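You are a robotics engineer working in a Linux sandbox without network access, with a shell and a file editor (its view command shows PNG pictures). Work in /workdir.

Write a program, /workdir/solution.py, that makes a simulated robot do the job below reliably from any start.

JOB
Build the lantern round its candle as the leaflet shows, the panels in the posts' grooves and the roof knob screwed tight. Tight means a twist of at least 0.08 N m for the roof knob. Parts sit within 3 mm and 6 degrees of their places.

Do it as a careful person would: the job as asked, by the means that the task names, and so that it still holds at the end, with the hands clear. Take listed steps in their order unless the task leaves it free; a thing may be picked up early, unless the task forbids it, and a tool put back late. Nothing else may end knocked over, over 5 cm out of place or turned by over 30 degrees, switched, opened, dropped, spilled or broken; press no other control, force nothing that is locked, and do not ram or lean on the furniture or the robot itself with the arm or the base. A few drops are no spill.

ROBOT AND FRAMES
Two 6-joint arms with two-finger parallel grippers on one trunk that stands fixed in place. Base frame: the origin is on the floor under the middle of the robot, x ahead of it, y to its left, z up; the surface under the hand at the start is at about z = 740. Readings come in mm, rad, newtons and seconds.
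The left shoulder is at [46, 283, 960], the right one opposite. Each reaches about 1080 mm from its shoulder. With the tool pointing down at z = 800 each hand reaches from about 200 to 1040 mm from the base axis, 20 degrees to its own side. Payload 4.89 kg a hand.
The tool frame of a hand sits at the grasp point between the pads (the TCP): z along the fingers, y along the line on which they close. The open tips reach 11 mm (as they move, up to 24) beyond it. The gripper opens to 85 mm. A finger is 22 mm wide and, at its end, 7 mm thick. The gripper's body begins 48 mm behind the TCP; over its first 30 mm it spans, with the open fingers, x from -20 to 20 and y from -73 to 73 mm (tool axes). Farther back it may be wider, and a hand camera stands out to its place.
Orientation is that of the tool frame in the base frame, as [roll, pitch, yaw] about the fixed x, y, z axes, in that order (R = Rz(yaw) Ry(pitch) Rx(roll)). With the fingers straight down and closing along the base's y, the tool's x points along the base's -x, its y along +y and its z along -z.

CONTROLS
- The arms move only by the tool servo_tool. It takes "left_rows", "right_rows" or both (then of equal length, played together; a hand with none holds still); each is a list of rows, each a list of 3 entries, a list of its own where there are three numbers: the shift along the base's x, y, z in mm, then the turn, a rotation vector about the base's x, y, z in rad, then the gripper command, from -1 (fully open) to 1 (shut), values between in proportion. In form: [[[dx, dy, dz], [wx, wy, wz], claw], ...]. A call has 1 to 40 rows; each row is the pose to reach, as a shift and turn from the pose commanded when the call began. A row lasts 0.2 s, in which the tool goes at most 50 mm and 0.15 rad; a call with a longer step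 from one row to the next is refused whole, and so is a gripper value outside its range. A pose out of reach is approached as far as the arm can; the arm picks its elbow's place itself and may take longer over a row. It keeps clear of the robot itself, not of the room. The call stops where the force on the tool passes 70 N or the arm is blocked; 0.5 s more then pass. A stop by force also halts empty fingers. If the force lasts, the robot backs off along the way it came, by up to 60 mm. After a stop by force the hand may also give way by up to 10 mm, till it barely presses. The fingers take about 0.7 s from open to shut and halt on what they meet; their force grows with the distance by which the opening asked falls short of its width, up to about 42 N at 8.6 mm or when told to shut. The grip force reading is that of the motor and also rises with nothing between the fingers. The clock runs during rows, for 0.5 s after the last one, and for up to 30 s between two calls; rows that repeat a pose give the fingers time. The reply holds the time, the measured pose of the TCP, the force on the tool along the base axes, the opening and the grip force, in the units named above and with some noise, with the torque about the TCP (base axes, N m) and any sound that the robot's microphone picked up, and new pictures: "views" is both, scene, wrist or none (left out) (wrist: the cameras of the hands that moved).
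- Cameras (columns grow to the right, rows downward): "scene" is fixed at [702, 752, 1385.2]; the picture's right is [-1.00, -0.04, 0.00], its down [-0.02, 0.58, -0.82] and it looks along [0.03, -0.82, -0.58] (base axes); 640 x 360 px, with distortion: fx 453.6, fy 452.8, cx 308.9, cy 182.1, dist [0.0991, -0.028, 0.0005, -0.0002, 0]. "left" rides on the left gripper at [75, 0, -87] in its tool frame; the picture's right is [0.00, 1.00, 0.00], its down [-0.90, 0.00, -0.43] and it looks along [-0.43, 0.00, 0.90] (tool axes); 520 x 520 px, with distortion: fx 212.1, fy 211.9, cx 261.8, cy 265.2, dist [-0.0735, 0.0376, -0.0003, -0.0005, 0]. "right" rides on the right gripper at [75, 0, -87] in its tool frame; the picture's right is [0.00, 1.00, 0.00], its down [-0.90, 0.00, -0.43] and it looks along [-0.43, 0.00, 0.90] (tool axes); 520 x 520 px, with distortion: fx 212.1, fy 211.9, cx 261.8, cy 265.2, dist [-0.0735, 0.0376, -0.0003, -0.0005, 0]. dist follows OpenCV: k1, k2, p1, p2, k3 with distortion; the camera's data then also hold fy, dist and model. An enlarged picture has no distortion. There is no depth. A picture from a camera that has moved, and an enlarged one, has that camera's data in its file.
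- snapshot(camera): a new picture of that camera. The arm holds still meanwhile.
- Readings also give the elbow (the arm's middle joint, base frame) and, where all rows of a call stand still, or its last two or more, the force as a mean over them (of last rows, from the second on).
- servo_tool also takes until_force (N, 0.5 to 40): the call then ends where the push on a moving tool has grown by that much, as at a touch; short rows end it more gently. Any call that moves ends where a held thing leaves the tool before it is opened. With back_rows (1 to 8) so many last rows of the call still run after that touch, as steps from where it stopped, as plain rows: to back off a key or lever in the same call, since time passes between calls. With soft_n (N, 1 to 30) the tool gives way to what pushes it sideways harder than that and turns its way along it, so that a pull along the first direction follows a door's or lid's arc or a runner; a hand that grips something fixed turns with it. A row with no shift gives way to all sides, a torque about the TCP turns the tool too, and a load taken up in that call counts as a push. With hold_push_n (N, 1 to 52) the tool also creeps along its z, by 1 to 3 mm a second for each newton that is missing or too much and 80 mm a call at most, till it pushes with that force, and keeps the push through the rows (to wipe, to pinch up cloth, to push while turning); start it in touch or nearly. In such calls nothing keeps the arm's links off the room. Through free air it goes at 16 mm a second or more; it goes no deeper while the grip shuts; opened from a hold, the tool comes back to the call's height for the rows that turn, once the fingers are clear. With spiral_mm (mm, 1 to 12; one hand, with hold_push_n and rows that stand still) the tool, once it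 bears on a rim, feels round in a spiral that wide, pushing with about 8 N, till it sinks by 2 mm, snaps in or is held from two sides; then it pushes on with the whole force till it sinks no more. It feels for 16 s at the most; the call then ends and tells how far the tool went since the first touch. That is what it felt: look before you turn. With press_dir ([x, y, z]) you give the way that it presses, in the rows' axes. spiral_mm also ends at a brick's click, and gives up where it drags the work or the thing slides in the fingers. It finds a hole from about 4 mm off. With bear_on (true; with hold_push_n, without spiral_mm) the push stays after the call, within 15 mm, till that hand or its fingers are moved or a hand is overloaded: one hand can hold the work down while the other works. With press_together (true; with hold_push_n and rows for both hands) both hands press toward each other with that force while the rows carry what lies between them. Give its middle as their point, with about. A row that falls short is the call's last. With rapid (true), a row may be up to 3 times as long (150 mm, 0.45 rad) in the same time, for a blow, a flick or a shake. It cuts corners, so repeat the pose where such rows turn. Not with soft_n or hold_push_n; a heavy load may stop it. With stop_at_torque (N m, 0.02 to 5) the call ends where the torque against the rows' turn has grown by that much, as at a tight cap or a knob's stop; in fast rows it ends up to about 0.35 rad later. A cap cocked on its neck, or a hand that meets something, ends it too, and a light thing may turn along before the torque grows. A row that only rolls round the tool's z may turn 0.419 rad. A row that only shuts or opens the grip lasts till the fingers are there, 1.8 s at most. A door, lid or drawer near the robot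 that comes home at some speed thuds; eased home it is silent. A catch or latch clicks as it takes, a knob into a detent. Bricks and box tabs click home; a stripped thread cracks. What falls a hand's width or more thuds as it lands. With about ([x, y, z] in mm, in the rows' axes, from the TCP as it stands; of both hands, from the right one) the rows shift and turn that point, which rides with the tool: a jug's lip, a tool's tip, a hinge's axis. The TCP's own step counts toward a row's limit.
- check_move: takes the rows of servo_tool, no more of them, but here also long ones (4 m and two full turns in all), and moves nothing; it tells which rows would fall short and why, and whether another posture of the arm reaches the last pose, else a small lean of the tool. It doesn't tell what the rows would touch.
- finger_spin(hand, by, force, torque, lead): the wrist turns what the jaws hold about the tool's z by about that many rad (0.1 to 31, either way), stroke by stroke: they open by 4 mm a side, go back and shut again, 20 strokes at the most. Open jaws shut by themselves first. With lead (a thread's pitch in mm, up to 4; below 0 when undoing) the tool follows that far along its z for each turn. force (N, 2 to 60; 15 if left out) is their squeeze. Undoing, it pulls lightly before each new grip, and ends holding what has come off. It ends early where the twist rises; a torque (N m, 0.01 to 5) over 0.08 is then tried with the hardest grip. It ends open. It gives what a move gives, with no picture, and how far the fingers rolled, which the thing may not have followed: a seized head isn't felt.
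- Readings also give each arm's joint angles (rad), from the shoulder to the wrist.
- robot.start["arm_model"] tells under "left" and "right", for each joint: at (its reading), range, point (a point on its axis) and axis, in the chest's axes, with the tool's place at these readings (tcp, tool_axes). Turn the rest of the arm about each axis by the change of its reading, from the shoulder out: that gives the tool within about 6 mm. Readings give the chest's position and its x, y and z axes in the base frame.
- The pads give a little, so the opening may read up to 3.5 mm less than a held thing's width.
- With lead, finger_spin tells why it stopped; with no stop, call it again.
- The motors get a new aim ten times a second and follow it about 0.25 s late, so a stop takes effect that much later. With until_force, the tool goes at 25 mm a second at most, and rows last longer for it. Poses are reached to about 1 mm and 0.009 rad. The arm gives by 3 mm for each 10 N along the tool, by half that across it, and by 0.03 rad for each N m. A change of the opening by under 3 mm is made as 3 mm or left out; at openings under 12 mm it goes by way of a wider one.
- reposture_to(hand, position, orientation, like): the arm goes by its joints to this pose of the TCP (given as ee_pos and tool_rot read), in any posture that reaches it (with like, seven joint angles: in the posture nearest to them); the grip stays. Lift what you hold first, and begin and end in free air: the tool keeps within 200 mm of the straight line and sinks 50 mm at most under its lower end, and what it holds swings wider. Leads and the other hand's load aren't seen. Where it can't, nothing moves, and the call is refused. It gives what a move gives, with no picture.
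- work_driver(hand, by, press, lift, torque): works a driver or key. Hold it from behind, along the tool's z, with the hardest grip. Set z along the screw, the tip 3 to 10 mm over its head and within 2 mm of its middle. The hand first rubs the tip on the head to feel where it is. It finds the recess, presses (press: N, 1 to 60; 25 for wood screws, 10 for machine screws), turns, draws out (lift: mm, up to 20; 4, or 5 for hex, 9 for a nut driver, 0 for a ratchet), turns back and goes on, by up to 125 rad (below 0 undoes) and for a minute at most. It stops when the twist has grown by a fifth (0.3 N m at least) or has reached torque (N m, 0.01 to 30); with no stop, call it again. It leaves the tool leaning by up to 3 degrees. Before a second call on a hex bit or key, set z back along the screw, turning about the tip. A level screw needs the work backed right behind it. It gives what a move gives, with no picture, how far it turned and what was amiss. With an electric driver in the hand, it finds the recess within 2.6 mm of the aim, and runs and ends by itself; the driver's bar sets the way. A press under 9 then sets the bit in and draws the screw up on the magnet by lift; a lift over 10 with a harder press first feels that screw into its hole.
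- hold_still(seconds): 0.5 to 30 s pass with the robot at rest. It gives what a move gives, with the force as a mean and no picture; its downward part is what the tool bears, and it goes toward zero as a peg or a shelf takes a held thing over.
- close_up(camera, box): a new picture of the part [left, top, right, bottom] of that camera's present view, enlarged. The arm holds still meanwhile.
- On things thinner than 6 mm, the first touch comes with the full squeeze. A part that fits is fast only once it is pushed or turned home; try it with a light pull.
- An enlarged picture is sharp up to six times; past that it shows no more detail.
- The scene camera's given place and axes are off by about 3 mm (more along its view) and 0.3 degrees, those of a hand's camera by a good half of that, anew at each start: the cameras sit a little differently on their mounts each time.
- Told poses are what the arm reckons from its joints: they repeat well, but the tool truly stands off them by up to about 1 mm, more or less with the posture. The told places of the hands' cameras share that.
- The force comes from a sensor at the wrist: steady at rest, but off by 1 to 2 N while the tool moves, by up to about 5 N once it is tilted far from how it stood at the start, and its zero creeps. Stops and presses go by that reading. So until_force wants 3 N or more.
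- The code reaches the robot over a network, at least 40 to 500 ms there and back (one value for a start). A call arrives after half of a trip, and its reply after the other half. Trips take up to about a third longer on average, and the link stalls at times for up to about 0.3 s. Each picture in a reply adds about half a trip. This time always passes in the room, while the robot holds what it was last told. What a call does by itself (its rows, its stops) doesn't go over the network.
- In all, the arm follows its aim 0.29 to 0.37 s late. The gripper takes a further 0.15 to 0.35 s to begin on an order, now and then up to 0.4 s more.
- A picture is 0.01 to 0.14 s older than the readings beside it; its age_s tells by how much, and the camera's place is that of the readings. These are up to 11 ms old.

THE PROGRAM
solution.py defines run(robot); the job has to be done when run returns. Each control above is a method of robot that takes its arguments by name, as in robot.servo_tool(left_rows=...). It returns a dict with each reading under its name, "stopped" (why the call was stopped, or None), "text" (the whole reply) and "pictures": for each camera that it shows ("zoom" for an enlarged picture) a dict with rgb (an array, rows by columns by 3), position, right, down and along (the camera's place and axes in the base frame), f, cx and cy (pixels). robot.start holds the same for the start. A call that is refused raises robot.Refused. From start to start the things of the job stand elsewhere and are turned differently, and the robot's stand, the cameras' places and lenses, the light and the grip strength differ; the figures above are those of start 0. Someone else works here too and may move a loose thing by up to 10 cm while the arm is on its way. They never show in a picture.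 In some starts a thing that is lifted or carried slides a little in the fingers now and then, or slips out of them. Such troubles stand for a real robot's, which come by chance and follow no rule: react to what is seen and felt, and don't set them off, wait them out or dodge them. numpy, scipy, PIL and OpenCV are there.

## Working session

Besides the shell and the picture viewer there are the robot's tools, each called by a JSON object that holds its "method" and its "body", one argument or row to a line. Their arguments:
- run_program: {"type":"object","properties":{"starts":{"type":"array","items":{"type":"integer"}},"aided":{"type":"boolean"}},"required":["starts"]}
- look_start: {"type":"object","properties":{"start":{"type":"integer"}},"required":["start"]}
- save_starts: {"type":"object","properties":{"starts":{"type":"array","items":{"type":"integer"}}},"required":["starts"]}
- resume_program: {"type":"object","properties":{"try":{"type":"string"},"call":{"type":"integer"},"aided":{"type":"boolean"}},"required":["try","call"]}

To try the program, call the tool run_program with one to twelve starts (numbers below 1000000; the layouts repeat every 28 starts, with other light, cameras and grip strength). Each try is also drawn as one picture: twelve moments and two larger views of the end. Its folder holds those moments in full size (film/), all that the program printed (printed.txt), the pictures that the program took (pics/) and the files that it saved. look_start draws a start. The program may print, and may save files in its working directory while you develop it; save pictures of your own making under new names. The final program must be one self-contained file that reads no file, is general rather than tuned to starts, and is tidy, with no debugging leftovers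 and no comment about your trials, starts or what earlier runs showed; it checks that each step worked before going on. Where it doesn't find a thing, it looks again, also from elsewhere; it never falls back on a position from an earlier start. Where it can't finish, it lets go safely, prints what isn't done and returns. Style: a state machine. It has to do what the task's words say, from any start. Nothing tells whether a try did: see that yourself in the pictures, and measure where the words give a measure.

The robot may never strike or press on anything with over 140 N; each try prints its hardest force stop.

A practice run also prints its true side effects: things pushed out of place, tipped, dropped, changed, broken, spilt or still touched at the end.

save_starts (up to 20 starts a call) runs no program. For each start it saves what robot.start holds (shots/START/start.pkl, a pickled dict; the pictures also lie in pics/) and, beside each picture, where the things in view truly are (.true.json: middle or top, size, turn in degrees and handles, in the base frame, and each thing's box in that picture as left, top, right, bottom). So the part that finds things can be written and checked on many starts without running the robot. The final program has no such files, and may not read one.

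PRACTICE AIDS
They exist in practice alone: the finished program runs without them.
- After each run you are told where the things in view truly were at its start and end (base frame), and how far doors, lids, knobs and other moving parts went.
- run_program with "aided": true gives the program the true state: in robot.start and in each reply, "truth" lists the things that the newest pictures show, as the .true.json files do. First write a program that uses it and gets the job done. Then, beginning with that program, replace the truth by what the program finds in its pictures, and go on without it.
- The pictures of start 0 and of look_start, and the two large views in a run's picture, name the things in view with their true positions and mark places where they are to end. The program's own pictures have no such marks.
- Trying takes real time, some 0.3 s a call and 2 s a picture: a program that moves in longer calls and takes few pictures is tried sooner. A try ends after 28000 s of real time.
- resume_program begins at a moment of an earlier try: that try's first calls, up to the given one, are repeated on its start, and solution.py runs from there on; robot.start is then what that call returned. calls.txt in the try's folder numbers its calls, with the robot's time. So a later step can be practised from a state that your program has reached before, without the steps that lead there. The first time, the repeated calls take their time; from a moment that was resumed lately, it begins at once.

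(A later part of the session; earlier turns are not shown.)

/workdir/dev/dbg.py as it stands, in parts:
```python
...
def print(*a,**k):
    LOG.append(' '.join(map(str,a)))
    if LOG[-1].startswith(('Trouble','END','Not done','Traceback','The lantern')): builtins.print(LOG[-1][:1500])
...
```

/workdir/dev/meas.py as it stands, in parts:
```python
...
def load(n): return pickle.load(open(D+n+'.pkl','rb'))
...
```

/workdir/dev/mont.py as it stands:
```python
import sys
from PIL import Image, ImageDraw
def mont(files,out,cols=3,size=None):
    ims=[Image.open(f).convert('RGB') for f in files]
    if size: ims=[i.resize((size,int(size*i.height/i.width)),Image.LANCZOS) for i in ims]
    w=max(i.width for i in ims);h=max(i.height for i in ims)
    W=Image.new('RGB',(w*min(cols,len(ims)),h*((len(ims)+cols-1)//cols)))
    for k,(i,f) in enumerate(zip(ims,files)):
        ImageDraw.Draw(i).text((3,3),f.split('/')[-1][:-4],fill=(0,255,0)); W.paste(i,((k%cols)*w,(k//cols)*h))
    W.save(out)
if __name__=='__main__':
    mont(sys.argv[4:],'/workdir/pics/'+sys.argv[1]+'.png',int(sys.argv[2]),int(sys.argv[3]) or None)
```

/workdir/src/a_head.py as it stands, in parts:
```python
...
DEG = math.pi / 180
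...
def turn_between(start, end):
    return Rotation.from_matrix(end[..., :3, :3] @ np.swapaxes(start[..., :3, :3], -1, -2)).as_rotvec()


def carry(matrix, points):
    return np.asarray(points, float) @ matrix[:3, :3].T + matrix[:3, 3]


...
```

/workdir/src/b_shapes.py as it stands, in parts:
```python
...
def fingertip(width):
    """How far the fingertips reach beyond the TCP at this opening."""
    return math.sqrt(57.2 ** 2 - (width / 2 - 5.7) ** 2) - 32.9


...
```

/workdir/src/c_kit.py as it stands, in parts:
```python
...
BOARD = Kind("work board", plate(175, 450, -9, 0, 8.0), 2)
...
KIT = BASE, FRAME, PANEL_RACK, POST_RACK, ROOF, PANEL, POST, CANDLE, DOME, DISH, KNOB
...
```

```bash
cd /workdir && python3 dev/st1.py '019*' 2>&1 | tail -40; awk '/==================== panel/{c++} c>=1 && c<=2' runs/019_start59/log.txt | cut -c1-200 | head -120
```

```text
56 post.b075:-4/0° panel.l086:-3/8° top_f.b120:-9/3° top_f.e121:1/2°
59 panel.b095:-2/1° panel.e096:1/2° panel.b142:-2/1° panel.l182:2/2° panel.p237:0/3° panel.p277:-4/6° panel.p290:-2/3° panel.p303:-0/2° panel.b304:-3/6° panel.p316:-1/5° panel.p329:-2/5° panel.p342:-3/4°
61 dish.e039:0/4° dish.e040:0/6° dish.e041:0/4° dish.e042:0/3° candl.b049:-5/1°
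62 panel.b114:-14/0° panel.e115:-11/1°
71 post.b051:-3/0°
73 
77 
78 
80 
83 post.p051:-6/1° post.b052:-8/2° post.e053:-5/3° post.e054:-2/2° post.e055:2/1° panel.p114:-5/0° top_f.b131:-7/1°
sight 40 best [0.76 0.87 0.97] margin [0.09 0.12 0.16] flips []
pick 40 best [0.85 0.89 0.97] margin [0.06 0.1  0.14] flips []
release 40 best [0.8  0.87 0.95] margin [0.06 0.08 0.12] flips []
==================== panel left [819.7 357.8 868.5] yaw 90 lean -30 -> [882.9  -7.3 894.5] yaw 90 lean -30
[205 t357 r516] view_seat
    v077 lantern 0.88 n3 d[-0.11  0.14  0.  ] r[ 0.   0.  -0.1] at [824.51 -13.6  749.  ] y-0.1 t[0. 0.]
    v077 post 0.96 n3 d[0.1  0.03 0.  ] r[0.  0.  0.7] at [883.   -71.34 761.  ] y91.9 t[0. 0.]
    v077 post 0.98 n3 d[-0.06 -0.09  0.  ] r[ 0.   0.  -0.3] at [882.62  44.67 761.  ] y-179.8 t[0. 0.]
        TRUE post [767.0, 43.0, 831.0] yaw -90.0 tilt 0 | off [ 0.1 -1.7  0. ] 0.1 mine tilt 0.0
[208 t363 r521] sight
    v078 panel 0.93 n3 d[-0.01 -0.36  0.  ] r[-0.   0.   0.1] at [819.69 351.3  753.  ] y90.1 t[ 0. -0.]
[211 t368 r527] pick
    v080 panel 0.94 n3 d[ 0.42 -0.21  0.  ] r[ 0.  -0.  -0.1] at [820.11 351.09 753.  ] y90.0 t[ 0. -0.]
    v081 panel 0.99 n6 d[0.85 0.33 0.24] r[-0.2 -1.2  0.2] at [822.5  350.82 781.39] y90.1 t[-1.1  0.2]
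        TRUE panel [820.0, 350.0, 839.0] yaw -90.0 tilt 0 | off [-1.6 -1.1  0.1] -0.2 mine tilt 1.2
[219 t381 r538] bring
    v082 panel 0.99 n6 d[ 0.01 -0.01  0.03] r[-0.1 -0.1 -0.1] at [885.75 -15.16 916.48] y90.1 t[-1.7  1. ]
    v082 lantern 0.85 n3 d[0.2  0.16 0.  ] r[0.  0.  0.1] at [824.71 -13.58 749.  ] y0.1 t[0. 0.]
        TRUE panel [882.0, -15.0, 974.0] yaw -90.0 tilt 1 | off [-2.2 -0.8  0.2] -0.2 mine tilt 2.1
[222 t387 r547] enter
    v083 panel 0.99 n6 d[-0.04  0.    0.14] r[-0.   0.1 -0. ] at [882.36 -14.57 908.3 ] y90.1 t[0.  4.4]
    v083 lantern 0.85 n3 d[ 0.06 -0.2   0.  ] r[ 0.   0.  -0.1] at [824.77 -13.7  749.  ] y-0.0 t[0. 0.]
        TRUE panel [881.0, -11.0, 965.0] yaw -90.0 tilt 4 | off [-1.5 -0.8 -0.6] -0.2 mine tilt 4.4
      feel 9.5 free rel [ -1.99  -0.08 120.08] y0.1 t[4.4 0.1] F[0.1 1.  1.8] T[ 0.1   0.   -0.05]
    v084 panel 0.99 n6 d[-0.02  0.05  0.02] r[-0.1 -0.1 -0. ] at [882.89 -11.41 899.93] y90.1 t[-0.1  4.4]
    v084 lantern 0.88 n3 d[0.08 0.13 0.  ] r[ 0.  0. -0.] at [824.85 -13.55 749.  ] y-0.0 t[0. 0.]
        TRUE panel [881.0, -8.0, 957.0] yaw -90.0 tilt 4 | off [-2.  -0.8 -0.3] -0.2 mine tilt 4.5
      feel 9.5 free rel [  1.5    0.13 110.98] y0.0 t[4.5 0.2] F[0.1 1.  1.7] T[ 0.09  0.01 -0.04]
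[230 t399 r565] lower
      feel 105.3 STOP rel [ 0.59 -0.83 33.14] y-0.1 t[-0.2 -0.1] F[1.2 1.4 0.3] T[ 0.23  0.03 -0.12]
    v085 panel 0.99 n6 d[-0.09  0.07  0.08] r[ 0.   0.2 -0.1] at [883.07 -12.39 812.34] y89.9 t[ 0.5 -0.2]
    v085 lantern 0.72 n3 d[-0.08 -0.36  0.  ] r[ 0.   0.  -0.1] at [824.77 -13.82 749.  ] y-0.1 t[0. 0.]
        TRUE panel [883.0, -13.0, 870.0] yaw -90.0 tilt 1 | off [-0.7 -0.3  0.2] 0.0 mine tilt 0.4
        TRUE post [883.0, -76.0, 831.0] yaw 90.0 tilt 3 | off [-0.2 -4.4  0. ] -1.8 mine tilt 0.0
        TRUE post [883.0, 46.0, 831.0] yaw -180.0 tilt 2 | off [0.1 1.6 0. ] -0.1 mine tilt 0.0
      feel 28.9 STOP rel [ 0.33  0.07 25.26] y-0.2 t[-0.4 -0.2] F[ 0.3  1.1 -2.1] T[ 0.17 -0.05 -0.05]
    v086 panel 0.98 n6 d[-0.01  0.08  0.09] r[ 0.1 -0.  -0.1] at [883.15 -12.96 804.69] y89.8 t[ 0.2 -0.6]
    v086 lantern 0.70 n3 d[-0.19 -0.15  0.  ] r[ 0.  0. -0.] at [824.57 -13.93 749.  ] y-0.2 t[0. 0.]
        TRUE panel [883.0, -14.0, 862.0] yaw -90.0 tilt 2 | off [-0.2 -0.4 -0. ] 0.3 mine tilt 0.5
        TRUE post [883.0, 46.0, 831.0] yaw -180.0 tilt 3 | off [0.2 1.7 0. ] -0.1 mine tilt 0.0
      feel 22.0 STOP rel [ 0.16  0.32 22.04] y-0.3 t[-0.4 -0.2] F[ 0.8  1.6 -1.2] T[ 0.13  0.01 -0.08]
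    v087 panel 0.98 n6 d[-0.02  0.04 -0.03] r[ 0.1 -0.  -0. ] at [882.56 -13.37 800.82] y89.7 t[ 0.2 -0.5]
    v087 lantern 0.66 n3 d[-0.38 -0.73  0.  ] r[ 0.   0.  -0.2] at [824.19 -14.42 749.  ] y-0.4 t[0. 0.]
        TRUE panel [882.0, -14.0, 858.0] yaw -90.0 tilt 2 | off [-0.7 -0.1 -0.4] 0.3 mine tilt 0.5
        TRUE post [883.0, -77.0, 831.0] yaw 90.0 tilt 3 | off [ 0.7 -4.5  0. ] -1.5 mine tilt 0.0
        TRUE post [882.0, 46.0, 832.0] yaw 180.0 tilt 3 | off [-0.6  2.5  1. ] 0.1 mine tilt 0.0
      feel 16.8 STOP rel [-1.69 -1.3  17.35] y-0.2 t[-0.1  0. ] F[-0.1  0.7 -0.5] T[ 0.13 -0.01 -0.05]
    v088 panel 0.99 n6 d[0.04 0.02 0.14] r[0.2 0.  0. ] at [883.76 -15.21 796.25] y89.6 t[ 0.  -0.4]
    v088 lantern 0.69 n3 d[ 0.47 -1.13  0.  ] r[ 0.   0.  -0.2] at [824.67 -15.31 749.  ] y-0.6 t[0. 0.]
        TRUE candle [825.0, -17.0, 816.0] yaw -91.0 tilt 0 | off [ 0.8 -1.8 -1. ] 0.0 mine tilt 0.0
        TRUE post [767.0, 42.0, 831.0] yaw -90.0 tilt 0 | off [-0.6 -1.5  0. ] 0.7 mine tilt 0.0
        TRUE panel [883.0, -16.0, 854.0] yaw -90.0 tilt 2 | off [-0.8 -0.1  0.1] 0.4 mine tilt 0.2
        TRUE post [883.0, -79.0, 832.0] yaw 90.0 tilt 4 | off [ 0.4 -5.4  1. ] -1.3 mine tilt 0.0
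        TRUE post [883.0, 45.0, 832.0] yaw 180.0 tilt 4 | off [-0.3  2.6  1. ] 0.4 mine tilt 0.0
        TRUE base [825.0, -17.0, 764.0] yaw -90.0 tilt 0 | off [ 0.3 -1.7  0. ] 0.6 mine tilt 0.0
[244 t422 r604] release
    v089 panel 0.72 n3 d[ 0.82 -3.44 -0.  ] r[ 0.   0.  -0.2] at [883.69 -19.06 779.  ] y89.3 t[0. 0.]
    v089 panel 0.99 n3 d[ 0.15 -0.21  0.  ] r[-0.  -0.  -0.1] at [883.85 -15.49 797.68] y89.6 t[-0.1 -0.2]
    v089 panel 0.99 n3 d[ 0.15 -0.21  0.  ] r[-0.  -0.  -0.1] at [883.85 -15.49 797.68] y89.6 t[-0.1 -0.2]
        TRUE panel [883.0, -16.0, 855.0] yaw -90.0 tilt 2 | off [-0.8 -0.3 -0.2] 0.4 mine tilt 0.2
        TRUE post [883.0, -78.0, 832.0] yaw 90.0 tilt 3 | off [ 0.4 -4.4  1. ] -1.3 mine tilt 0.0
        TRUE post [883.0, 45.0, 832.0] yaw 180.0 tilt 3 | off [-0.3  2.6  1. ] 0.4 mine tilt 0.0
[247 t425 r610] choose
==================== panel right [883.7 -22.1 913.1] yaw -90 lean -30 -> [882.8 -21.7 894.5] yaw -90 lean -30
[248 t430 r615] view_seat
    v090 lantern 0.75 n3 d[ 0.07 -0.38  0.  ] r[0.  0.  0.5] at [824.74 -16.23 749.  ] y-0.1 t[0. 0.]
    v090 post 0.58 n3 d[ 0.83 -0.81  0.  ] r[ 0.   0.  -1.9] at [884.02 -74.81 761.  ] y89.9 t[0. 0.]
    v090 post 0.71 n3 d[0.33 5.02 0.  ] r[0.  0.  0.8] at [883.21  47.03 761.  ] y-179.1 t[0. 0.]
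        TRUE post [883.0, -78.0, 832.0] yaw 90.0 tilt 3 | off [-1.  -3.2  1. ] 0.1 mine tilt 0.0
        TRUE post [883.0, 45.0, 832.0] yaw 180.0 tilt 3 | off [-0.2 -2.   1. ] -0.9 mine tilt 0.0
[251 t435 r623] sight
    v091 panel 0.99 n3 d[-0.15 -1.43  0.  ] r[-0.   0.  -0.1] at [883.7  -16.92 797.68] y89.5 t[-0.1 -0.2]
        TRUE panel [883.0, -16.0, 855.0] yaw -90.0 tilt 2 | off [-0.6  1.1 -0.2] 0.5 mine tilt 0.2
[254 t438 r626] pick
    v093 panel 0.79 n3 d[ 0.46 -0.27 -0.  ] r[-0.  -0.   0.1] at [884.16 -17.19 797.68] y89.6 t[-0.1 -0.2]
    v094 panel 0.89 n6 d[ 0.56 -0.15  0.5 ] r[-0.5 -0.9  0. ] at [887.02 -18.93 916.57] y89.5 t[-1.3  0.5]
    v094 panel 0.85 n6 d[ 0.41  0.35 -1.59] r[ 1.2 -0.1 -0. ] at [885.41 -15.33 914.47] y89.4 t[-0.5 -1.2]
        TRUE dish [836.0, -17.0, 781.0] yaw -9.0 tilt 0 | off [11.9 -0.8 -0.5] 0.0 mine tilt 0.0
        TRUE candle [837.0, -18.0, 816.0] yaw -87.0 tilt 0 | off [12.8 -1.8 -1. ] 0.0 mine tilt 0.0
        TRUE post [776.0, 39.0, 831.0] yaw -88.0 tilt 0 | off [ 8.9 -3.1  0. ] 2.1 mine tilt 0.0
        TRUE panel [885.0, -16.0, 973.0] yaw -90.0 tilt 3 | off [-0.8  2.4 -1.1] 0.5 mine tilt 1.4
        TRUE post [896.0, -72.0, 831.0] yaw 92.0 tilt 0 | off [12.   2.8  0. ] 2.1 mine tilt 0.0
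        TRUE post [780.0, -77.0, 831.0] yaw 2.0 tilt 0 | off [13.2 -3.   0. ] 2.9 mine tilt 0.0
        TRUE post [891.0, 44.0, 831.0] yaw -178.0 tilt 0 | off [ 7.8 -3.   0. ] 1.1 mine tilt 0.0
        TRUE base [836.0, -17.0, 764.0] yaw -88.0 tilt 0 | off [11.3 -0.8  0. ] 2.1 mine tilt 0.0
[262 t455 r645] bring
    v095 panel 0.86 n6 d[0.04 0.05 0.03] r[-0.1  0.   0.1] at [883.57 -13.96 916.07] y90.2 t[-0.   0.2]
    v095 panel 0.93 n6 d[-0.01  0.61 -2.26] r[ 1.4 -0.  -0. ] at [883.65 -10.81 913.8 ] y90.1 t[-0.1 -1.2]
    v095 lantern 0.52 n3 d[ 1.79 -0.86  0.  ] r[ 0.   0.  -0.2] at [826.52 -16.89 749.  ] y-0.3 t[0. 0.]
        TRUE dish [836.0, -17.0, 781.0] yaw -9.0 tilt 0 | off [10.1 -0.1 -0.5] 0.0 mine tilt 0.0
        TRUE candle [837.0, -18.0, 816.0] yaw -87.0 tilt 0 | off [11.  -1.2 -1. ] 0.0 mine tilt 0.0
        TRUE post [776.0, 39.0, 831.0] yaw -88.0 tilt 0 | off [ 6.9 -2.6  0. ] 2.3 mine tilt 0.0
        TRUE panel [882.0, -11.0, 972.0] yaw -90.0 tilt 3 | off [-1.6  1.1  0.8] -0.1 mine tilt 1.2
        TRUE post [896.0, -72.0, 831.0] yaw 92.0 tilt 0 | off [10.4  3.7  0. ] 2.3 mine tilt 0.0
        TRUE post [780.0, -77.0, 831.0] yaw 2.0 tilt 0 | off [11.6 -2.5  0. ] 3.1 mine tilt 0.0
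        TRUE post [891.0, 44.0, 831.0] yaw -178.0 tilt 0 | off [ 5.8 -2.2  0. ] 1.3 mine tilt 0.0
        TRUE base [836.0, -17.0, 764.0] yaw -88.0 tilt 0 | off [ 9.5 -0.1  0. ] 2.3 mine tilt 0.0
[264 t457 r648] enter
    v096 panel 0.84 n6 d[-0.03 -0.01 -0.03] r[ 0.  -0.  -0.1] at [884.79 -12.81 907.92] y90.1 t[ 0.2 -4.6]
    v096 panel 0.91 n6 d[-0.02 -0.51  0.52] r[ 1.8 -0.  -0.1] at [884.79 -10.04 908.79] y90.1 t[ 0.2 -6.4]
    v096 lantern 0.54 n3 d[1.05 2.45 0.  ] r[0. 0. 1.] at [827.62 -15.47 749.  ] y0.7 t[0. 0.]
        TRUE dish [836.0, -17.0, 781.0] yaw -9.0 tilt 0 | off [ 9.1 -1.6 -0.5] 0.0 mine tilt 0.0
        TRUE candle [837.0, -18.0, 816.0] yaw -87.0 tilt 0 | off [ 9.9 -2.6 -1. ] 0.0 mine tilt 0.0
        TRUE panel [884.0, -16.0, 966.0] yaw -90.0 tilt 6 | off [-1.1  0.3  0.1] -0.1 mine tilt 6.3
        TRUE post [896.0, -72.0, 831.0] yaw 92.0 tilt 0 | off [8.3 1.2 0. ] 1.3 mine tilt 0.0
        TRUE post [780.0, -77.0, 831.0] yaw 2.0 tilt 0 | off [ 9.5 -3.   0. ] 2.1 mine tilt 0.0
        TRUE post [891.0, 44.0, 831.0] yaw -178.0 tilt 0 | off [ 5.8 -4.6  0. ] 0.3 mine tilt 0.0
        TRUE base [836.0, -17.0, 764.0] yaw -88.0 tilt 0 | off [ 8.4 -1.5  0. ] 1.3 mine tilt 0.0
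      feel 9.5 free rel [  1.6   -0.15 119.88] y-0.1 t[-4.5  0.1] F[-1.4  0.2 -0.5] T[ 0.05 -0.16 -0.14]
    v097 panel 0.93 n6 d[ 0.03 -0.03  0.05] r[ 0.1  0.  -0. ] at [885.58 -13.98 899.91] y91.1 t[ 0.  -4.7]
    v097 panel 0.93 n6 d[ 0.03 -0.12  0.28] r[ 0.8  0.  -0. ] at [885.54 -12.82 900.25] y91.1 t[ 0.  -5.4]
    v097 lantern 0.50 n3 d[0.25 0.09 0.  ] r[0.  0.  0.2] at [827.88 -15.56 749.  ] y0.9 t[0. 0.]
        TRUE dish [836.0, -17.0, 781.0] yaw -9.0 tilt 0 | off [ 8.8 -1.5 -0.5] 0.0 mine tilt 0.0
        TRUE panel [884.0, -19.0, 957.0] yaw -89.0 tilt 5 | off [-1.7 -0.  -0.3] -0.1 mine tilt 4.7
        TRUE post [896.0, -74.0, 831.0] yaw 92.0 tilt 2 | off [ 7.8 -0.9  0. ] 1.1 mine tilt 0.0
        TRUE post [780.0, -77.0, 831.0] yaw 2.0 tilt 0 | off [ 9.1 -2.7  0. ] 1.9 mine tilt 0.0
        TRUE base [836.0, -17.0, 764.0] yaw -88.0 tilt 0 | off [ 8.1 -1.4  0. ] 1.1 mine tilt 0.0
      feel 9.5 STOP rel [ -1.76  -0.   117.9 ] y-0.2 t[-4.8  0.1] F[-0.9 -0.2  0.7] T[ 0.16 -0.08 -0.08]
    v098 panel 0.94 n6 d[ 0.01 -0.02  0.03] r[ 0.1  0.  -0. ] at [887.07 -13.72 899.36] y91.0 t[ 0.  -4.9]
    v098 panel 0.93 n6 d[ 0.01 -0.1   0.24] r[ 0.8  0.  -0. ] at [887.05 -12.64 899.68] y91.0 t[ 0.  -5.5]
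    v098 lantern 0.46 n3 d[0.37 0.21 0.  ] r[0. 0. 0.] at [828.25 -15.38 749.  ] y0.9 t[0. 0.]
        TRUE dish [836.0, -17.0, 781.0] yaw -9.0 tilt 0 | off [ 8.4 -1.6 -0.5] 0.0 mine tilt 0.0
        TRUE candle [837.0, -18.0, 816.0] yaw -87.0 tilt 0 | off [ 9.3 -2.7 -1. ] 0.0 mine tilt 0.0
```

```bash
cd /workdir && awk '/==================== top frame/{c++} c>=1 && c<=1' runs/019_start56/log.txt | cut -c1-200 | head -70; cat dev/t8.py dev/lib.py dev/st1.py
```

```text
==================== top frame left [716.  186.9 776.3] yaw 0 lean 10 -> [772.   -5.2 922.3] yaw -0 lean 10
[343 t680 r910] view_seat
    v115 lantern 0.89 n3 d[ 0.5  -0.17  0.  ] r[0. 0. 0.] at [774.74 -66.47 749.  ] y0.2 t[0. 0.]
    v115 post 0.94 n3 d[0.06 0.12 0.  ] r[0. 0. 0.] at [ 716.35 -124.41  761.  ] y0.2 t[0. 0.]
    v115 post 0.92 n3 d[-0.36  0.06  0.  ] r[ 0.  0. -2.] at [ 832.5  -124.81  761.  ] y88.8 t[0. 0.]
    v115 post 0.90 n3 d[-0.21  0.07  0.  ] r[0.  0.  1.3] at [832.16  -8.42 761.  ] y-178.1 t[0. 0.]
    v115 post 0.92 n3 d[-0.04 -0.4   0.  ] r[ 0.   0.  -0.6] at [716.31  -8.65 761.  ] y-90.6 t[0. 0.]
        TRUE panel [716.0, -65.0, 836.0] yaw 90.0 tilt 0 | off [-0.2  1.6 -0.5] -0.0 mine tilt 0.0
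        TRUE panel [833.0, -65.0, 836.0] yaw -90.0 tilt 0 | off [ 0.4  1.5 -0.5] -0.3 mine tilt 0.0
[346 t687 r917] sight
    v116 top_frame 0.96 n3 d[-0.3   0.19  0.  ] r[-0. -0.  0.] at [717.61 125.93 749.  ] y0.0 t[-0. -0.]
[349 t692 r925] pick
    v118 top_frame 1.00 n3 d[ 0.09 -0.49 -0.  ] r[ 0.  -0.  -0.1] at [717.7  125.44 749.  ] y-0.1 t[-0. -0.]
    v119 top_frame 0.98 n6 d[-0.02  0.11 -0.2 ] r[ 0.  -0.1  0.1] at [717.42 125.68 763.18] y0.0 t[-0.1 -0.1]
        TRUE top frame [718.0, 127.0, 772.0] yaw -90.0 tilt 0 | off [ 0.5  1.3 -0.1] -0.2 mine tilt 0.1
[357 t705 r936] bring
    v120 top_frame 0.42 n6 d[-1.44 -1.45 -0.14] r[-0.1  1.   0.2] at [772.46 -67.71 918.46] y0.1 t[1.  0.3]
    v120 top_frame 0.58 n6 d[-0.37 -0.14 -9.07] r[0.4 3.4 0.3] at [772.95 -66.28 909.07] y0.2 t[ 3.4 -0.2]
    v120 top_frame 0.56 n6 d[-0.33 -0.1  -9.42] r[0.8 3.7 0.3] at [772.95 -66.14 908.33] y0.2 t[ 3.7 -0.5]
    v120 lantern 0.35 n3 d[2.01 3.14 0.  ] r[ 0.   0.  -0.4] at [776.76 -63.33 749.  ] y-0.2 t[0. 0.]
        TRUE dish [789.0, -85.0, 781.0] yaw -163.0 tilt 0 | off [ 12.2 -21.3  -0.5] 0.0 mine tilt 0.0
        TRUE candle [790.0, -85.0, 816.0] yaw 74.0 tilt 0 | off [ 12.3 -21.   -1. ] 0.0 mine tilt 0.0
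        TRUE post [731.0, -146.0, 831.0] yaw 0.0 tilt 2 | off [ 13.  -25.1   0. ] 0.1 mine tilt 0.0
        TRUE panel [731.0, -85.0, 837.0] yaw 90.0 tilt 0 | off [ 12.8 -22.    0.5] 0.4 mine tilt 0.0
        TRUE post [731.0, -27.0, 831.0] yaw -90.0 tilt 0 | off [ 12.3 -21.9   0. ] 1.0 mine tilt 0.0
        TRUE panel [789.0, -28.0, 837.0] yaw 179.0 tilt 1 | off [ 12.7 -23.1   0.5] -0.5 mine tilt 0.0
        TRUE post [851.0, -147.0, 832.0] yaw 90.0 tilt 5 | off [ 16.9 -24.9   1. ] 1.6 mine tilt 0.0
        TRUE panel [789.0, -146.0, 837.0] yaw 179.0 tilt 3 | off [ 12.  -24.4   0.5] -0.6 mine tilt 0.0
        TRUE post [851.0, -29.0, 831.0] yaw -180.0 tilt 3 | off [ 16.4 -23.3   0. ] -1.5 mine tilt 0.0
        TRUE panel [851.0, -89.0, 839.0] yaw -90.0 tilt 4 | off [ 16.4 -25.3   2.5] 0.1 mine tilt 0.0
        TRUE top frame [774.0, -64.0, 914.0] yaw -90.0 tilt 7 | off [ 0.5  2.1 -4. ] -0.3 mine tilt 3.4
        TRUE base [790.0, -85.0, 764.0] yaw -90.0 tilt 0 | off [ 13.2 -21.7   0. ] 0.2 mine tilt 0.0
[360 t712 r949] enter
    v121 top_frame 0.95 n6 d[ 0.27 -0.11  0.98] r[1.7 1.5 0.2] at [775.98 -62.65 902.65] y-0.0 t[ 1.6 -1.7]
    v121 top_frame 0.95 n6 d[ 0.27 -0.1   0.99] r[1.7 1.5 0.2] at [775.94 -62.64 902.68] y-0.0 t[ 1.7 -1.7]
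    v121 lantern 0.23 n3 d[ 2.49 -1.67  0.  ] r[0. 0. 0.] at [779.25 -65.   749.  ] y-0.2 t[0. 0.]
        TRUE post [732.0, -145.0, 831.0] yaw 0.0 tilt 2 | off [ 14.  -24.1   0. ] 0.1 mine tilt 0.0
        TRUE panel [731.0, -85.0, 836.0] yaw 90.0 tilt 0 | off [ 12.8 -22.   -0.5] 0.4 mine tilt 0.0
        TRUE post [732.0, -27.0, 831.0] yaw -90.0 tilt 0 | off [ 13.3 -21.9   0. ] 1.0 mine tilt 0.0
        TRUE panel [789.0, -27.0, 836.0] yaw 179.0 tilt 0 | off [ 12.7 -22.1  -0.5] -0.5 mine tilt 0.0
        TRUE post [851.0, -146.0, 832.0] yaw 90.0 tilt 4 | off [ 16.9 -23.9   1. ] 1.6 mine tilt 0.0
        TRUE panel [789.0, -146.0, 837.0] yaw 179.0 tilt 2 | off [ 12.  -24.4   0.5] -0.6 mine tilt 0.0
        TRUE post [850.0, -28.0, 831.0] yaw 180.0 tilt 2 | off [ 15.4 -22.3   0. ] -1.5 mine tilt 0.0
        TRUE panel [851.0, -86.0, 837.0] yaw -90.0 tilt 2 | off [ 16.4 -22.3   0.5] 0.1 mine tilt 0.0
        TRUE top frame [776.0, -61.0, 912.0] yaw -90.0 tilt 3 | off [-0.2  2.   0.4] -0.0 mine tilt 2.4
      feel 9.5 STOP rel [-0.14 -0.96  5.38] y-0.1 t[-0.2  0.1] F[-0.3  0.5  1.6] T[-0.02 -0.11  0.01]
    v122 top_frame 0.97 n6 d[-0.06 -0.01  0.34] r[-0.1  0.2 -0. ] at [775.67 -63.21 903.68] y-0.6 t[ 0.1 -0.4]
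    v122 lantern 0.24 n3 d[ 2.19 -1.59  0.  ] r[0.  0.  0.2] at [778.94 -64.91 749.  ] y0.1 t[0. 0.]
        TRUE dish [790.0, -85.0, 781.0] yaw -163.0 tilt 0 | off [ 13.2 -21.3  -0.5] 0.0 mine tilt 0.0
        TRUE post [732.0, -143.0, 831.0] yaw 0.0 tilt 0 | off [ 14.  -22.1   0. ] 0.1 mine tilt 0.0
        TRUE post [848.0, -143.0, 831.0] yaw 90.0 tilt 0 | off [ 13.9 -20.9   0. ] 1.6 mine tilt 0.0
        TRUE panel [789.0, -143.0, 836.0] yaw 180.0 tilt 0 | off [ 12.  -21.4  -0.5] 0.4 mine tilt 0.0
        TRUE post [848.0, -27.0, 831.0] yaw 180.0 tilt 0 | off [ 13.4 -21.3   0. ] -1.5 mine tilt 0.0
        TRUE panel [848.0, -85.0, 836.0] yaw -90.0 tilt 0 | off [ 13.4 -21.3  -0.5] 0.1 mine tilt 0.0
        TRUE top frame [776.0, -62.0, 913.0] yaw -91.0 tilt 1 | off [0.2 1.3 0.3] -0.5 mine tilt 0.6
      feel 9.5 STOP rel [-0.31 -0.12  5.73] y-0.1 t[-0.1  0.1] F[-0.6  0.   0.8] T[0.05 0.   0.02]
    v123 top_frame 0.97 n6 d[-0.02 -0.01  0.08] r[ 0.  0. -0.] at [776.48 -63.23 903.5 ] y-0.6 t[-0.3  0. ]
    v123 lantern 0.25 n3 d[0.74 1.16 0.  ] r[ 0.   0.  -0.6] at [777.5  -62.17 749.  ] y-0.7 t[0. 0.]
        TRUE top frame [777.0, -62.0, 913.0] yaw -91.0 tilt 0 | off [0.4 1.2 0.7] -0.5 mine tilt 0.3
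      feel 9.5 STOP rel [ 0.53 -0.72  5.9 ] y-0.2 t[-0.  0.] F[-0.3 -0.1  1.2] T[0.08 0.04 0.02]
    v124 top_frame 0.97 n6 d[-0.   -0.    0.01] r[-0.  0. -0.] at [776.47 -63.23 903.6 ] y-0.6 t[-0.3  0. ]
    v124 lantern 0.25 n3 d[0.66 1.41 0.  ] r[ 0.   0.  -0.6] at [777.42 -61.92 749.  ] y-0.7 t[0. 0.]
        TRUE top frame [777.0, -62.0, 913.0] yaw -91.0 tilt 0 | off [0.5 1.3 0.5] -0.5 mine tilt 0.3
      feel 9.5 STOP rel [0.19 0.24 5.97] y-0.1 t[-0.1  0. ] F[-0.6  0.2  1.1] T[0.04 0.01 0.01]
    v125 top_frame 0.97 n6 d[ 0.   -0.   -0.01] r[-0.  0. -0.] at [776.47 -63.13 903.61] y-0.6 t[-0.3  0. ]
    v125 lantern 0.25 n3 d[0.21 0.14 0.  ] r[0.  0.  0.3] at [776.96 -63.18 749.  ] y0.1 t[0. 0.]
        TRUE top frame [777.0, -61.0, 913.0] yaw -91.0 tilt 0 | off [0.5 2.  0.4] -0.5 mine tilt 0.3
      feel 9.5 STOP rel [-0.77 -0.05  5.81] y-0.1 t[-0.1  0. ] F[-0.1  0.5  1.1] T[0.01 0.05 0.  ]
    v126 top_frame 0.97 n6 d[ 0.   -0.    0.03] r[-0.  0. -0.] at [776.34 -63.14 903.65] y-0.6 t[-0.2  0. ]
    v126 lantern 0.25 n3 d[0.96 1.02 0.  ] r[ 0.   0.  -0.6] at [777.72 -62.31 749.  ] y-0.8 t[0. 0.]
from lib import *
import re
KINDS={k.name:k for k in KIT+(BOARD,)}
import lib
_loc=lib.locate; REC=[]
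def hook(*a):
    r=_loc(*a); REC.append(r); return r
lib.locate=hook
class H: pass
for run in sys.argv[1:]:
    L=open(f'../runs/{run}/log.txt').read().split('\n'); seq=[]; st=None
    for i,l in enumerate(L):
        if l.startswith('['): st=l.split()[-1]
        if l.startswith('===='): name=l.split()[1].replace('top','top frame')
        m=re.match(r'    v(\d+) (\S+) \S+ n(\d)',l)
        if m and st in('pick','bring') and m[3]=='6' and (not seq or seq[-1][1]!=st):
            tr=next((x for x in L[i:i+12] if 'TRUE '+name in x and not '836.0' in x),'')
            seq.append((int(m[1]),st,name,tr))
    for (n0,s0,nm,t0),(n1,s1,nm1,t1) in zip(seq,seq[1:]):
        if (s0,s1)!=('pick','bring'): continue
        def get(n):
            d=pickle.load(open(f'../runs/{run}/v{n:03d}.pkl','rb')); v=loadv(f'../runs/{run}/v{n:03d}.pkl')
            b=Bench.__new__(Bench); b.things=[Thing(KINDS[k],w) for k,w in d[6]]
            h=H(); h.load=min((t for t in b.things if t.kind.name==nm),key=lambda t:length(carry(t.where,t.shape.high[2]*Z)-place_of(v.tool))); h.tool=v.tool
            v.blockers=[(gripper_shape(round(d[5])),v.tool)]
            return v,b,h
        out=[]
        for n,t in (n0,t0),(n1,t1):
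            v,b,h=get(n)
            h.grip=inverse(v.tool)@(shifted(get(n-1)[2].load.where,28*Z) if nm=='panel' else h.load.where) if n==n0 else grip
            g=v.tool@h.grip; REC.clear(); tt=time.time(); b.measure_load(h,v,0.008 if n==n0 else 0.004); grip=h.grip; w=h.load.where
            c=re.search(r'\[(.*?)\]',t); c=vec(*eval(c[1])) if c else vec(0,0,0)
            out.append(f"v{n} "+'/'.join(f'{s:.2f}' for _,s in REC)+f" d{(carry(w,h.load.shape.middle)-carry(g,h.load.shape.middle)).round(1)} r{length(turn_between(g,w))/DEG:.1f} err{(carry(w,h.load.shape.middle)-c).round(1)}")
        print(f'{nm[:6]:6s}',' | '.join(out))
import sys,pickle,glob,time,os,json
exec(''.join(open(f).read() for f in sorted(glob.glob('/workdir/src/[a-z]_*.py'))))
np.set_printoptions(precision=2,suppress=True,linewidth=190)
def loadv(f,width=85):
    d=pickle.load(open(f,'rb'))
    if isinstance(d,dict): d=d['rgb'],camera_pose(d),d['f'],(d['cx'],d['cy']),camera_pose(d)@inverse(CAMERA_MOUNT)
    rgb,cam,fo,c,tool=d[:5]
    if len(d)>5: width=d[5]
    return View(dict(rgb=rgb,f=fo,cx=c[0],cy=c[1]),tool,inverse(tool)@cam,[(gripper_shape(width),tool)])
def drawv(view,items,name,k=1.5):
    im=cv2.resize(view.rgb.astype('u1'),None,fx=k,fy=k,interpolation=cv2.INTER_CUBIC)
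    for j,(sh,w) in enumerate(items):
        for u,v in view.trace(sh,w,[i for i in items if i[1] is not w])[1]: cv2.circle(im,(int((k*u+k/2-.5)*16),int((k*v+k/2-.5)*16)),12,[(0,255,0),(0,255,255),(255,255,0),(255,0,255)][j%4],-1,cv2.LINE_AA,4)
    cv2.imwrite(name,im[...,::-1])
def line(v,W,a,b,thr=6,tag=''):
    from scipy.ndimage import gaussian_filter1d as g1
    from scipy.signal import find_peaks
    a=vec(*a);b=vec(*b);L=np.linalg.norm(b-a);P=a+np.arange(0,L,.05)[:,None]*(b-a)/L
    val=lookup(cv2.GaussianBlur(v.image,(0,0),.8),v.project(carry(W,P))[0])
    g=np.linalg.norm(g1(val,3,axis=0,order=1),axis=1)*20;k,_=find_peaks(g,prominence=thr);ax=np.argmax(abs(b-a))
    print(tag,'xyz'[ax],' '.join(f'{P[i,ax]:.2f}({g[i]:.0f})' for i in k))
def fmt(T): return f'{place_of(T)} yaw {yaw_of(T)/DEG:.2f} tilt {T[:2,2]/DEG}'
class FakeRobot:
    class Refused(Exception): pass
    def __init__(s,n): s.start=pickle.load(open(f'/workdir/shots/{n}/start.pkl','rb'))
NAMES={'lantern base':BASE,'top frame':FRAME,'lantern roof':ROOF,'candle dish':DISH,'pillar candle':CANDLE,'cupola dome':DOME,'roof knob':KNOB,'corner post':POST,'crossed panel':PANEL,'lantern work board':BOARD}
def true_things(n):
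    th={}
    for c in ['scene','left','right']:
        for t in json.load(open(f'/workdir/shots/{n}/pics/000_{c}.true.json'))['things']:
            if t['name'] in NAMES: th[(t['name'],tuple(t['centre']))]=t
    fr=[t for t in th.values() if t['name']=='top frame'][0]['centre']; b=vec(fr[0]+57,fr[1]-192,0)
    out=[Thing(BOARD,pose(b+(10,0,749))),Thing(BASE,pose(b+(0,0,749)))]
    out+=[Thing(POST,pose(b+(x,y,753),w*DEG*Z)) for x,y,w in[(77,162,180),(77,228,-90),(143,162,-90),(143,228,0)]]
    out+=[Thing(PANEL,pose(b+(x,365,753),QUARTER*Z)) for x in(-5,45,95,145)]
    for t in th.values():
        k=NAMES[t['name']]
        if k in(BOARD,BASE,POST,PANEL): continue
        w=pose((*t['centre'][:2],749),wrap(t['yaw']*DEG,QUARTER)*Z)
        if t['tilt']: w=pose(t['centre'],t['tilt']*DEG*Y)@pose(-8*Z)
        out.append(Thing(k,w))
    return out
import sys,re,collections,glob,numpy as np
M=collections.defaultdict(list)
for run in sorted(sum([glob.glob('/workdir/runs/'+a) for a in sys.argv[1:]],[])):
    L=open(run+'/log.txt').read().split('\n'); st=None; tops=[]; groups=collections.OrderedDict(); 
    for l in L:
        if l.startswith('['): st=l.split()[-1]
        m=re.match(r'    v(\d+) (\S+) (\S+) n(\d) d\[(.*?)\] r\[(.*?)\]',l)
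        if not m: continue
        if m[2]=='top':
            tops.append(float(m[3]))
            if len(tops)==4:
                t=sorted(tops); M[st].append((t[3],t[3]-t[2],tops[0]==t[3],run[-2:],m[1])); tops=[]
        if m[4] in '6' and st in('pick','bring','enter','lower'):
            groups.setdefault((m[1],m[2],st),[]).append((float(m[3]),np.array(m[5].split(),float),np.array(m[6].split(),float)))
    out=[]
    for k,g in groups.items():
        s,d,r=max(zip(g,(0,.035,.16)),key=lambda x:x[0][0]-x[1])[0]
        if abs(d[2])>1.5 or np.linalg.norm(r)>1.8: out.append(f'{k[1][:5]}.{k[2][0]}{k[0]}:{d[2]:.0f}/{np.linalg.norm(r):.0f}°')
    print(run[-2:],' '.join(out))
for st in 'sight','pick','release':
    a=M[st]; print(st,len(a),'best',np.percentile([x[0] for x in a],[0,10,50]).round(2),'margin',np.percentile([x[1] for x in a],[0,10,50]).round(2),'flips',[x[3:]+(round(x[1],2),) for x in a if not x[2]])
```

```bash
cd /workdir/dev && cat > st2.py <<'E'
from lib import *
import re,collections
KINDS={k.name:k for k in KIT+(BOARD,)}
R=collections.defaultdict(list)
for run in sorted(sum([glob.glob('/workdir/runs/'+a) for a in sys.argv[1:]],[])):
    S=pickle.load(open(run+'/snaps.pkl','rb'))
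    for c,d in sorted(S.items()):
        if d['state']!='lower': continue
        h=d['hands'][d['hand']]
        if h['load'] is None: continue
        name=d['things'][h['load']][0]; k=KINDS[name]; g=h['grip']; pg=d['plan'][3]
        e=g@pg   # tool frame error of the part against the planned grip
        at=carry(e,fingertip(k.width)*Z-8*Z)-(fingertip(k.width)-8)*Z
        lean=math.degrees(math.atan2(g[0,2],-g[2,2]))
        R[name].append((run[-2:],h['side'][0],round(lean),*at,*(turn_between(np.eye(4),e)/DEG)))
for n,r in R.items():
    a=np.array([x[3:] for x in r]); print(n,len(r),'median',np.median(a,0),'mad',1.5*np.median(abs(a-np.median(a,0)),0))
    for x in r:
        if abs(x[4])>0.9 or (abs(x[6])>0.7 or abs(x[8])>0.9 and n in('panel','post','roof','top frame')): print('     ',x[:3],np.array(x[3:]))
E
python3 st2.py '018*' '019*' 2>&1 | head -120
```

```text
dish 19 median [-0.13  0.21  0.32 -0.01 -0.25  0.09] mad [0.32 0.17 0.5  0.15 0.33 0.16]
candle 20 median [ 0.95  0.23 -0.64  0.11 -1.27 -0.03] mad [0.37 0.18 0.6  0.07 0.16 0.13]
post 80 median [-0.31 -0.01  0.41  0.06  0.1   0.02] mad [0.52 0.21 0.53 0.24 0.23 0.3 ]
      ('65', 'l', -11) [-1.09  0.43 13.57 -2.02  0.73  0.62]
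      ('67', 'l', -10) [ 0.05  0.34 -0.22 -0.22 -0.3  -1.16]
      ('67', 'l', -10) [-0.1   0.43  0.67  0.13  0.17 -1.32]
      ('69', 'l', -10) [-0.6   0.24  0.6   0.12  0.08 -0.96]
      ('75', 'l', -10) [ 0.51  0.49 -0.1   0.33  0.03 -1.56]
panel 93 median [-0.27 -0.05  0.09  0.    0.21  0.03] mad [0.5  0.27 0.49 0.12 0.28 0.12]
      ('59', 'l', 30) [ 0.16 -0.31 -0.39  1.07  0.26  0.61]
      ('59', 'r', 26) [-0.39  0.87  0.67 -1.01  3.76 -0.5 ]
      ('59', 'r', 30) [-0.27  0.85  1.75 -1.    0.36 -0.49]
      ('59', 'l', 39) [-0.05 -0.36  1.31  1.08 -0.73  0.82]
      ('62', 'l', -1) [ 1.05  0.24 13.74 -0.87  0.86 -0.33]
      ('71', 'l', 30) [ 0.36 -0.52  0.95  1.02  0.15  0.63]
      ('73', 'l', 0) [ 0.47 -1.04 -0.47  0.36  0.07  0.99]
      ('73', 'l', -1) [ 0.36 -1.09  0.01  0.26  0.53  1.1 ]
top frame 19 median [ 0.24 -0.14  0.28  0.05 -0.04 -0.01] mad [0.23 0.08 0.53 0.17 0.15 0.09]
      ('56', 'l', -15) [ 2.41 -0.07  7.35 -1.94  5.34  0.01]
roof 19 median [-0.13  0.08  0.04 -0.02 -0.37 -0.08] mad [0.48 0.22 0.31 0.12 0.14 0.15]
dome 19 median [ 0.29  0.23 -0.17  0.08  0.01  0.03] mad [0.38 0.17 0.27 0.15 0.21 0.13]
knob 17 median [ 0.01  0.23 -0.06 -0.01 -0.11 -0.03] mad [0.76 0.14 1.05 0.12 0.18 0.17]
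```

```bash
cd /workdir/dev && python3 mont.py m1 2 780 ../runs/019_start59/v081.jpg ../runs/019_start59/v084.jpg ../runs/019_start59/v085.jpg ../runs/019_start56/v120.jpg; grep -n "====" ../runs/019_start59/log.txt | head -12; grep "====" ../runs/019_start73/log.txt;  grep "====" ../runs/019_start71/log.txt | head -14
```

```text
136:==================== dish right [ 929.7 -165.7  775.8] yaw -80 lean 0 -> [824.7 -13.5 799.8] yaw 0 lean 0
164:==================== candle right [ 928.  -255.6  809.5] yaw -0 lean 10 -> [822.5 -14.8 839. ] yaw 0 lean 10
192:==================== post left [963.7 148.4 887.4] yaw -0 lean 20 -> [883.4  46.7 895.4] yaw -90 lean 20
238:==================== post left [895.8 148.3 887.3] yaw 0 lean 30 -> [883.3 -65.5 895.3] yaw -90 lean 30
286:==================== post left [965.6 214.4 886.6] yaw -0 lean 10 -> [764.7 -71.5 894.6] yaw 0 lean 10
327:==================== post left [899.7 214.2 886.6] yaw 0 lean 10 -> [764.5  44.2 894.6] yaw 0 lean 10
368:==================== panel left [819.7 357.8 868.5] yaw 90 lean -30 -> [882.9  -7.3 894.5] yaw 90 lean -30
428:==================== panel right [883.7 -22.1 913.1] yaw -90 lean -30 -> [882.8 -21.7 894.5] yaw -90 lean -30
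639:==================== panel right [885.7 -19.  937.1] yaw -89 lean -30 -> [886.1 -18.8 894.5] yaw -89 lean -30
782:==================== panel left [911.6  -8.8 911.5] yaw 92 lean -35 -> [914.8  -1.1 893.9] yaw 93 lean -38
888:==================== panel left [869.8 345.5 868.5] yaw 90 lean 30 -> [857.2 -74.9 894.5] yaw 1 lean 30
1007:==================== panel right [866.7 -75.3 912.5] yaw -1 lean 19 -> [867.7 -75.6 894.5] yaw -1 lean 20
==================== dish right [ 916.3 -183.9  775.8] yaw -80 lean 0 -> [775.9  33.5 799.8] yaw -0 lean 0
==================== candle right [ 924.7 -264.   809.5] yaw -0 lean 10 -> [773.5  35.5 839. ] yaw 0 lean 10
==================== post left [917.  195.4 886.6] yaw -1 lean 10 -> [832.8  95.1 894.6] yaw -90 lean 10
==================== post left [852.8 193.5 886.6] yaw 90 lean 10 -> [831.3 -24.3 894.6] yaw -0 lean 10
==================== post left [850.9 261.7 886.6] yaw -0 lean 10 -> [715.8  91.6 894.6] yaw -0 lean 10
==================== post left [917.2 261.7 886.6] yaw -0 lean 10 -> [715.8 -24.7 894.6] yaw 0 lean 10
==================== panel left [921.7 396.9 867.8] yaw 90 lean 10 -> [833.3  35.4 893.8] yaw -90 lean 10
==================== panel left [871.4 398.9 866.2] yaw 90 lean 0 -> [775.6  92.1 892.2] yaw -1 lean 0
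==================== panel left [821.3 396.8 867.8] yaw 90 lean 10 -> [773.1 -24.4 893.8] yaw 0 lean 10
==================== panel left [771.2 398.9 866.2] yaw 90 lean 0 -> [717.6  33.9 892.2] yaw -90 lean 0
==================== top frame left [716.9 287.1 776.3] yaw -0 lean 10 -> [774.4  94.8 922.3] yaw 0 lean 10
==================== roof left [ 723.5 -154.7  818.8] yaw 0 lean 10 -> [773.6  32.7 974.8] yaw -0 lean 10
==================== dome right [ 889.5 -375.1  771.4] yaw -20 lean 0 -> [776.   32.5 989.4] yaw 0 lean 0
==================== knob right [ 739.2 -291.9  775.2] yaw -40 lean 0 -> [ 775.1   34.4 1013.2] yaw 60 lean 0
==================== dish right [677.1 -24.7 775.8] yaw -0 lean 0 -> [825.8 -14.7 799.8] yaw -0 lean 0
==================== candle right [ 898.5 -273.9  809.5] yaw -0 lean 10 -> [823.4 -14.9 839. ] yaw -0 lean 10
==================== post left [964.8 147.3 887.4] yaw -0 lean 20 -> [883.7  46.4 895.4] yaw -90 lean 20
==================== post left [896.8 147.3 887.3] yaw -0 lean 30 -> [884.  -66.3 895.3] yaw -90 lean 30
==================== post left [900.8 213.4 886.6] yaw -0 lean 10 -> [766.2  44.2 894.6] yaw -0 lean 10
==================== post left [966.9 213.3 886.6] yaw -1 lean 10 -> [765.3 -72.4 894.6] yaw -0 lean 10
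==================== panel left [821.2 356.7 868.5] yaw 90 lean -30 -> [883.5  -8.4 894.5] yaw 90 lean -30
==================== panel left [871.2 348.4 867.8] yaw 90 lean 10 -> [824.6  42.5 893.8] yaw -1 lean 10
==================== panel left [971.6 354.8 868.5] yaw -90 lean 20 -> [820.2 -74.1 894.5] yaw -0 lean 20
==================== panel left [921.3 350.6 866.2] yaw 90 lean 0 -> [766.5 -15.7 892.2] yaw -91 lean 0
==================== top frame left [767.  238.9 776.3] yaw -0 lean 10 -> [823.8  45.6 922.3] yaw -1 lean 10
==================== roof right [ 773.6 -205.7  818.8] yaw 0 lean 10 -> [823.1 -16.2 974.8] yaw -1 lean 10
==================== dome right [ 958. -372.  773.] yaw -0 lean 10 -> [823.8 -16.8 991. ] yaw -1 lean 10
==================== knob right [ 878.2 -396.9  775.2] yaw -40 lean 0 -> [ 825.4  -16.8 1013.2] yaw 40 lean 0
```

View /workdir/dev/pics/m1.png

```text
The path /workdir/dev/pics/m1.png does not exist. Please provide a valid path.
```

```bash
cd /workdir/dev && cat mont.py; ls /workdir/pics | head
```

```text
import sys
from PIL import Image, ImageDraw
def mont(files,out,cols=3,size=None):
    ims=[Image.open(f).convert('RGB') for f in files]
    if size: ims=[i.resize((size,int(size*i.height/i.width)),Image.LANCZOS) for i in ims]
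    w=max(i.width for i in ims);h=max(i.height for i in ims)
    W=Image.new('RGB',(w*min(cols,len(ims)),h*((len(ims)+cols-1)//cols)))
    for k,(i,f) in enumerate(zip(ims,files)):
        ImageDraw.Draw(i).text((3,3),f.split('/')[-1][:-4],fill=(0,255,0)); W.paste(i,((k%cols)*w,(k//cols)*h))
    W.save(out)
if __name__=='__main__':
    mont(sys.argv[4:],'/workdir/pics/'+sys.argv[1]+'.png',int(sys.argv[2]),int(sys.argv[3]) or None)
all_left.png
all_right.png
all_scene.png
d_left0.png
d_left6.png
d_right0.png
d_right6.png
leaf.png
lf10.png
lf13.png
```

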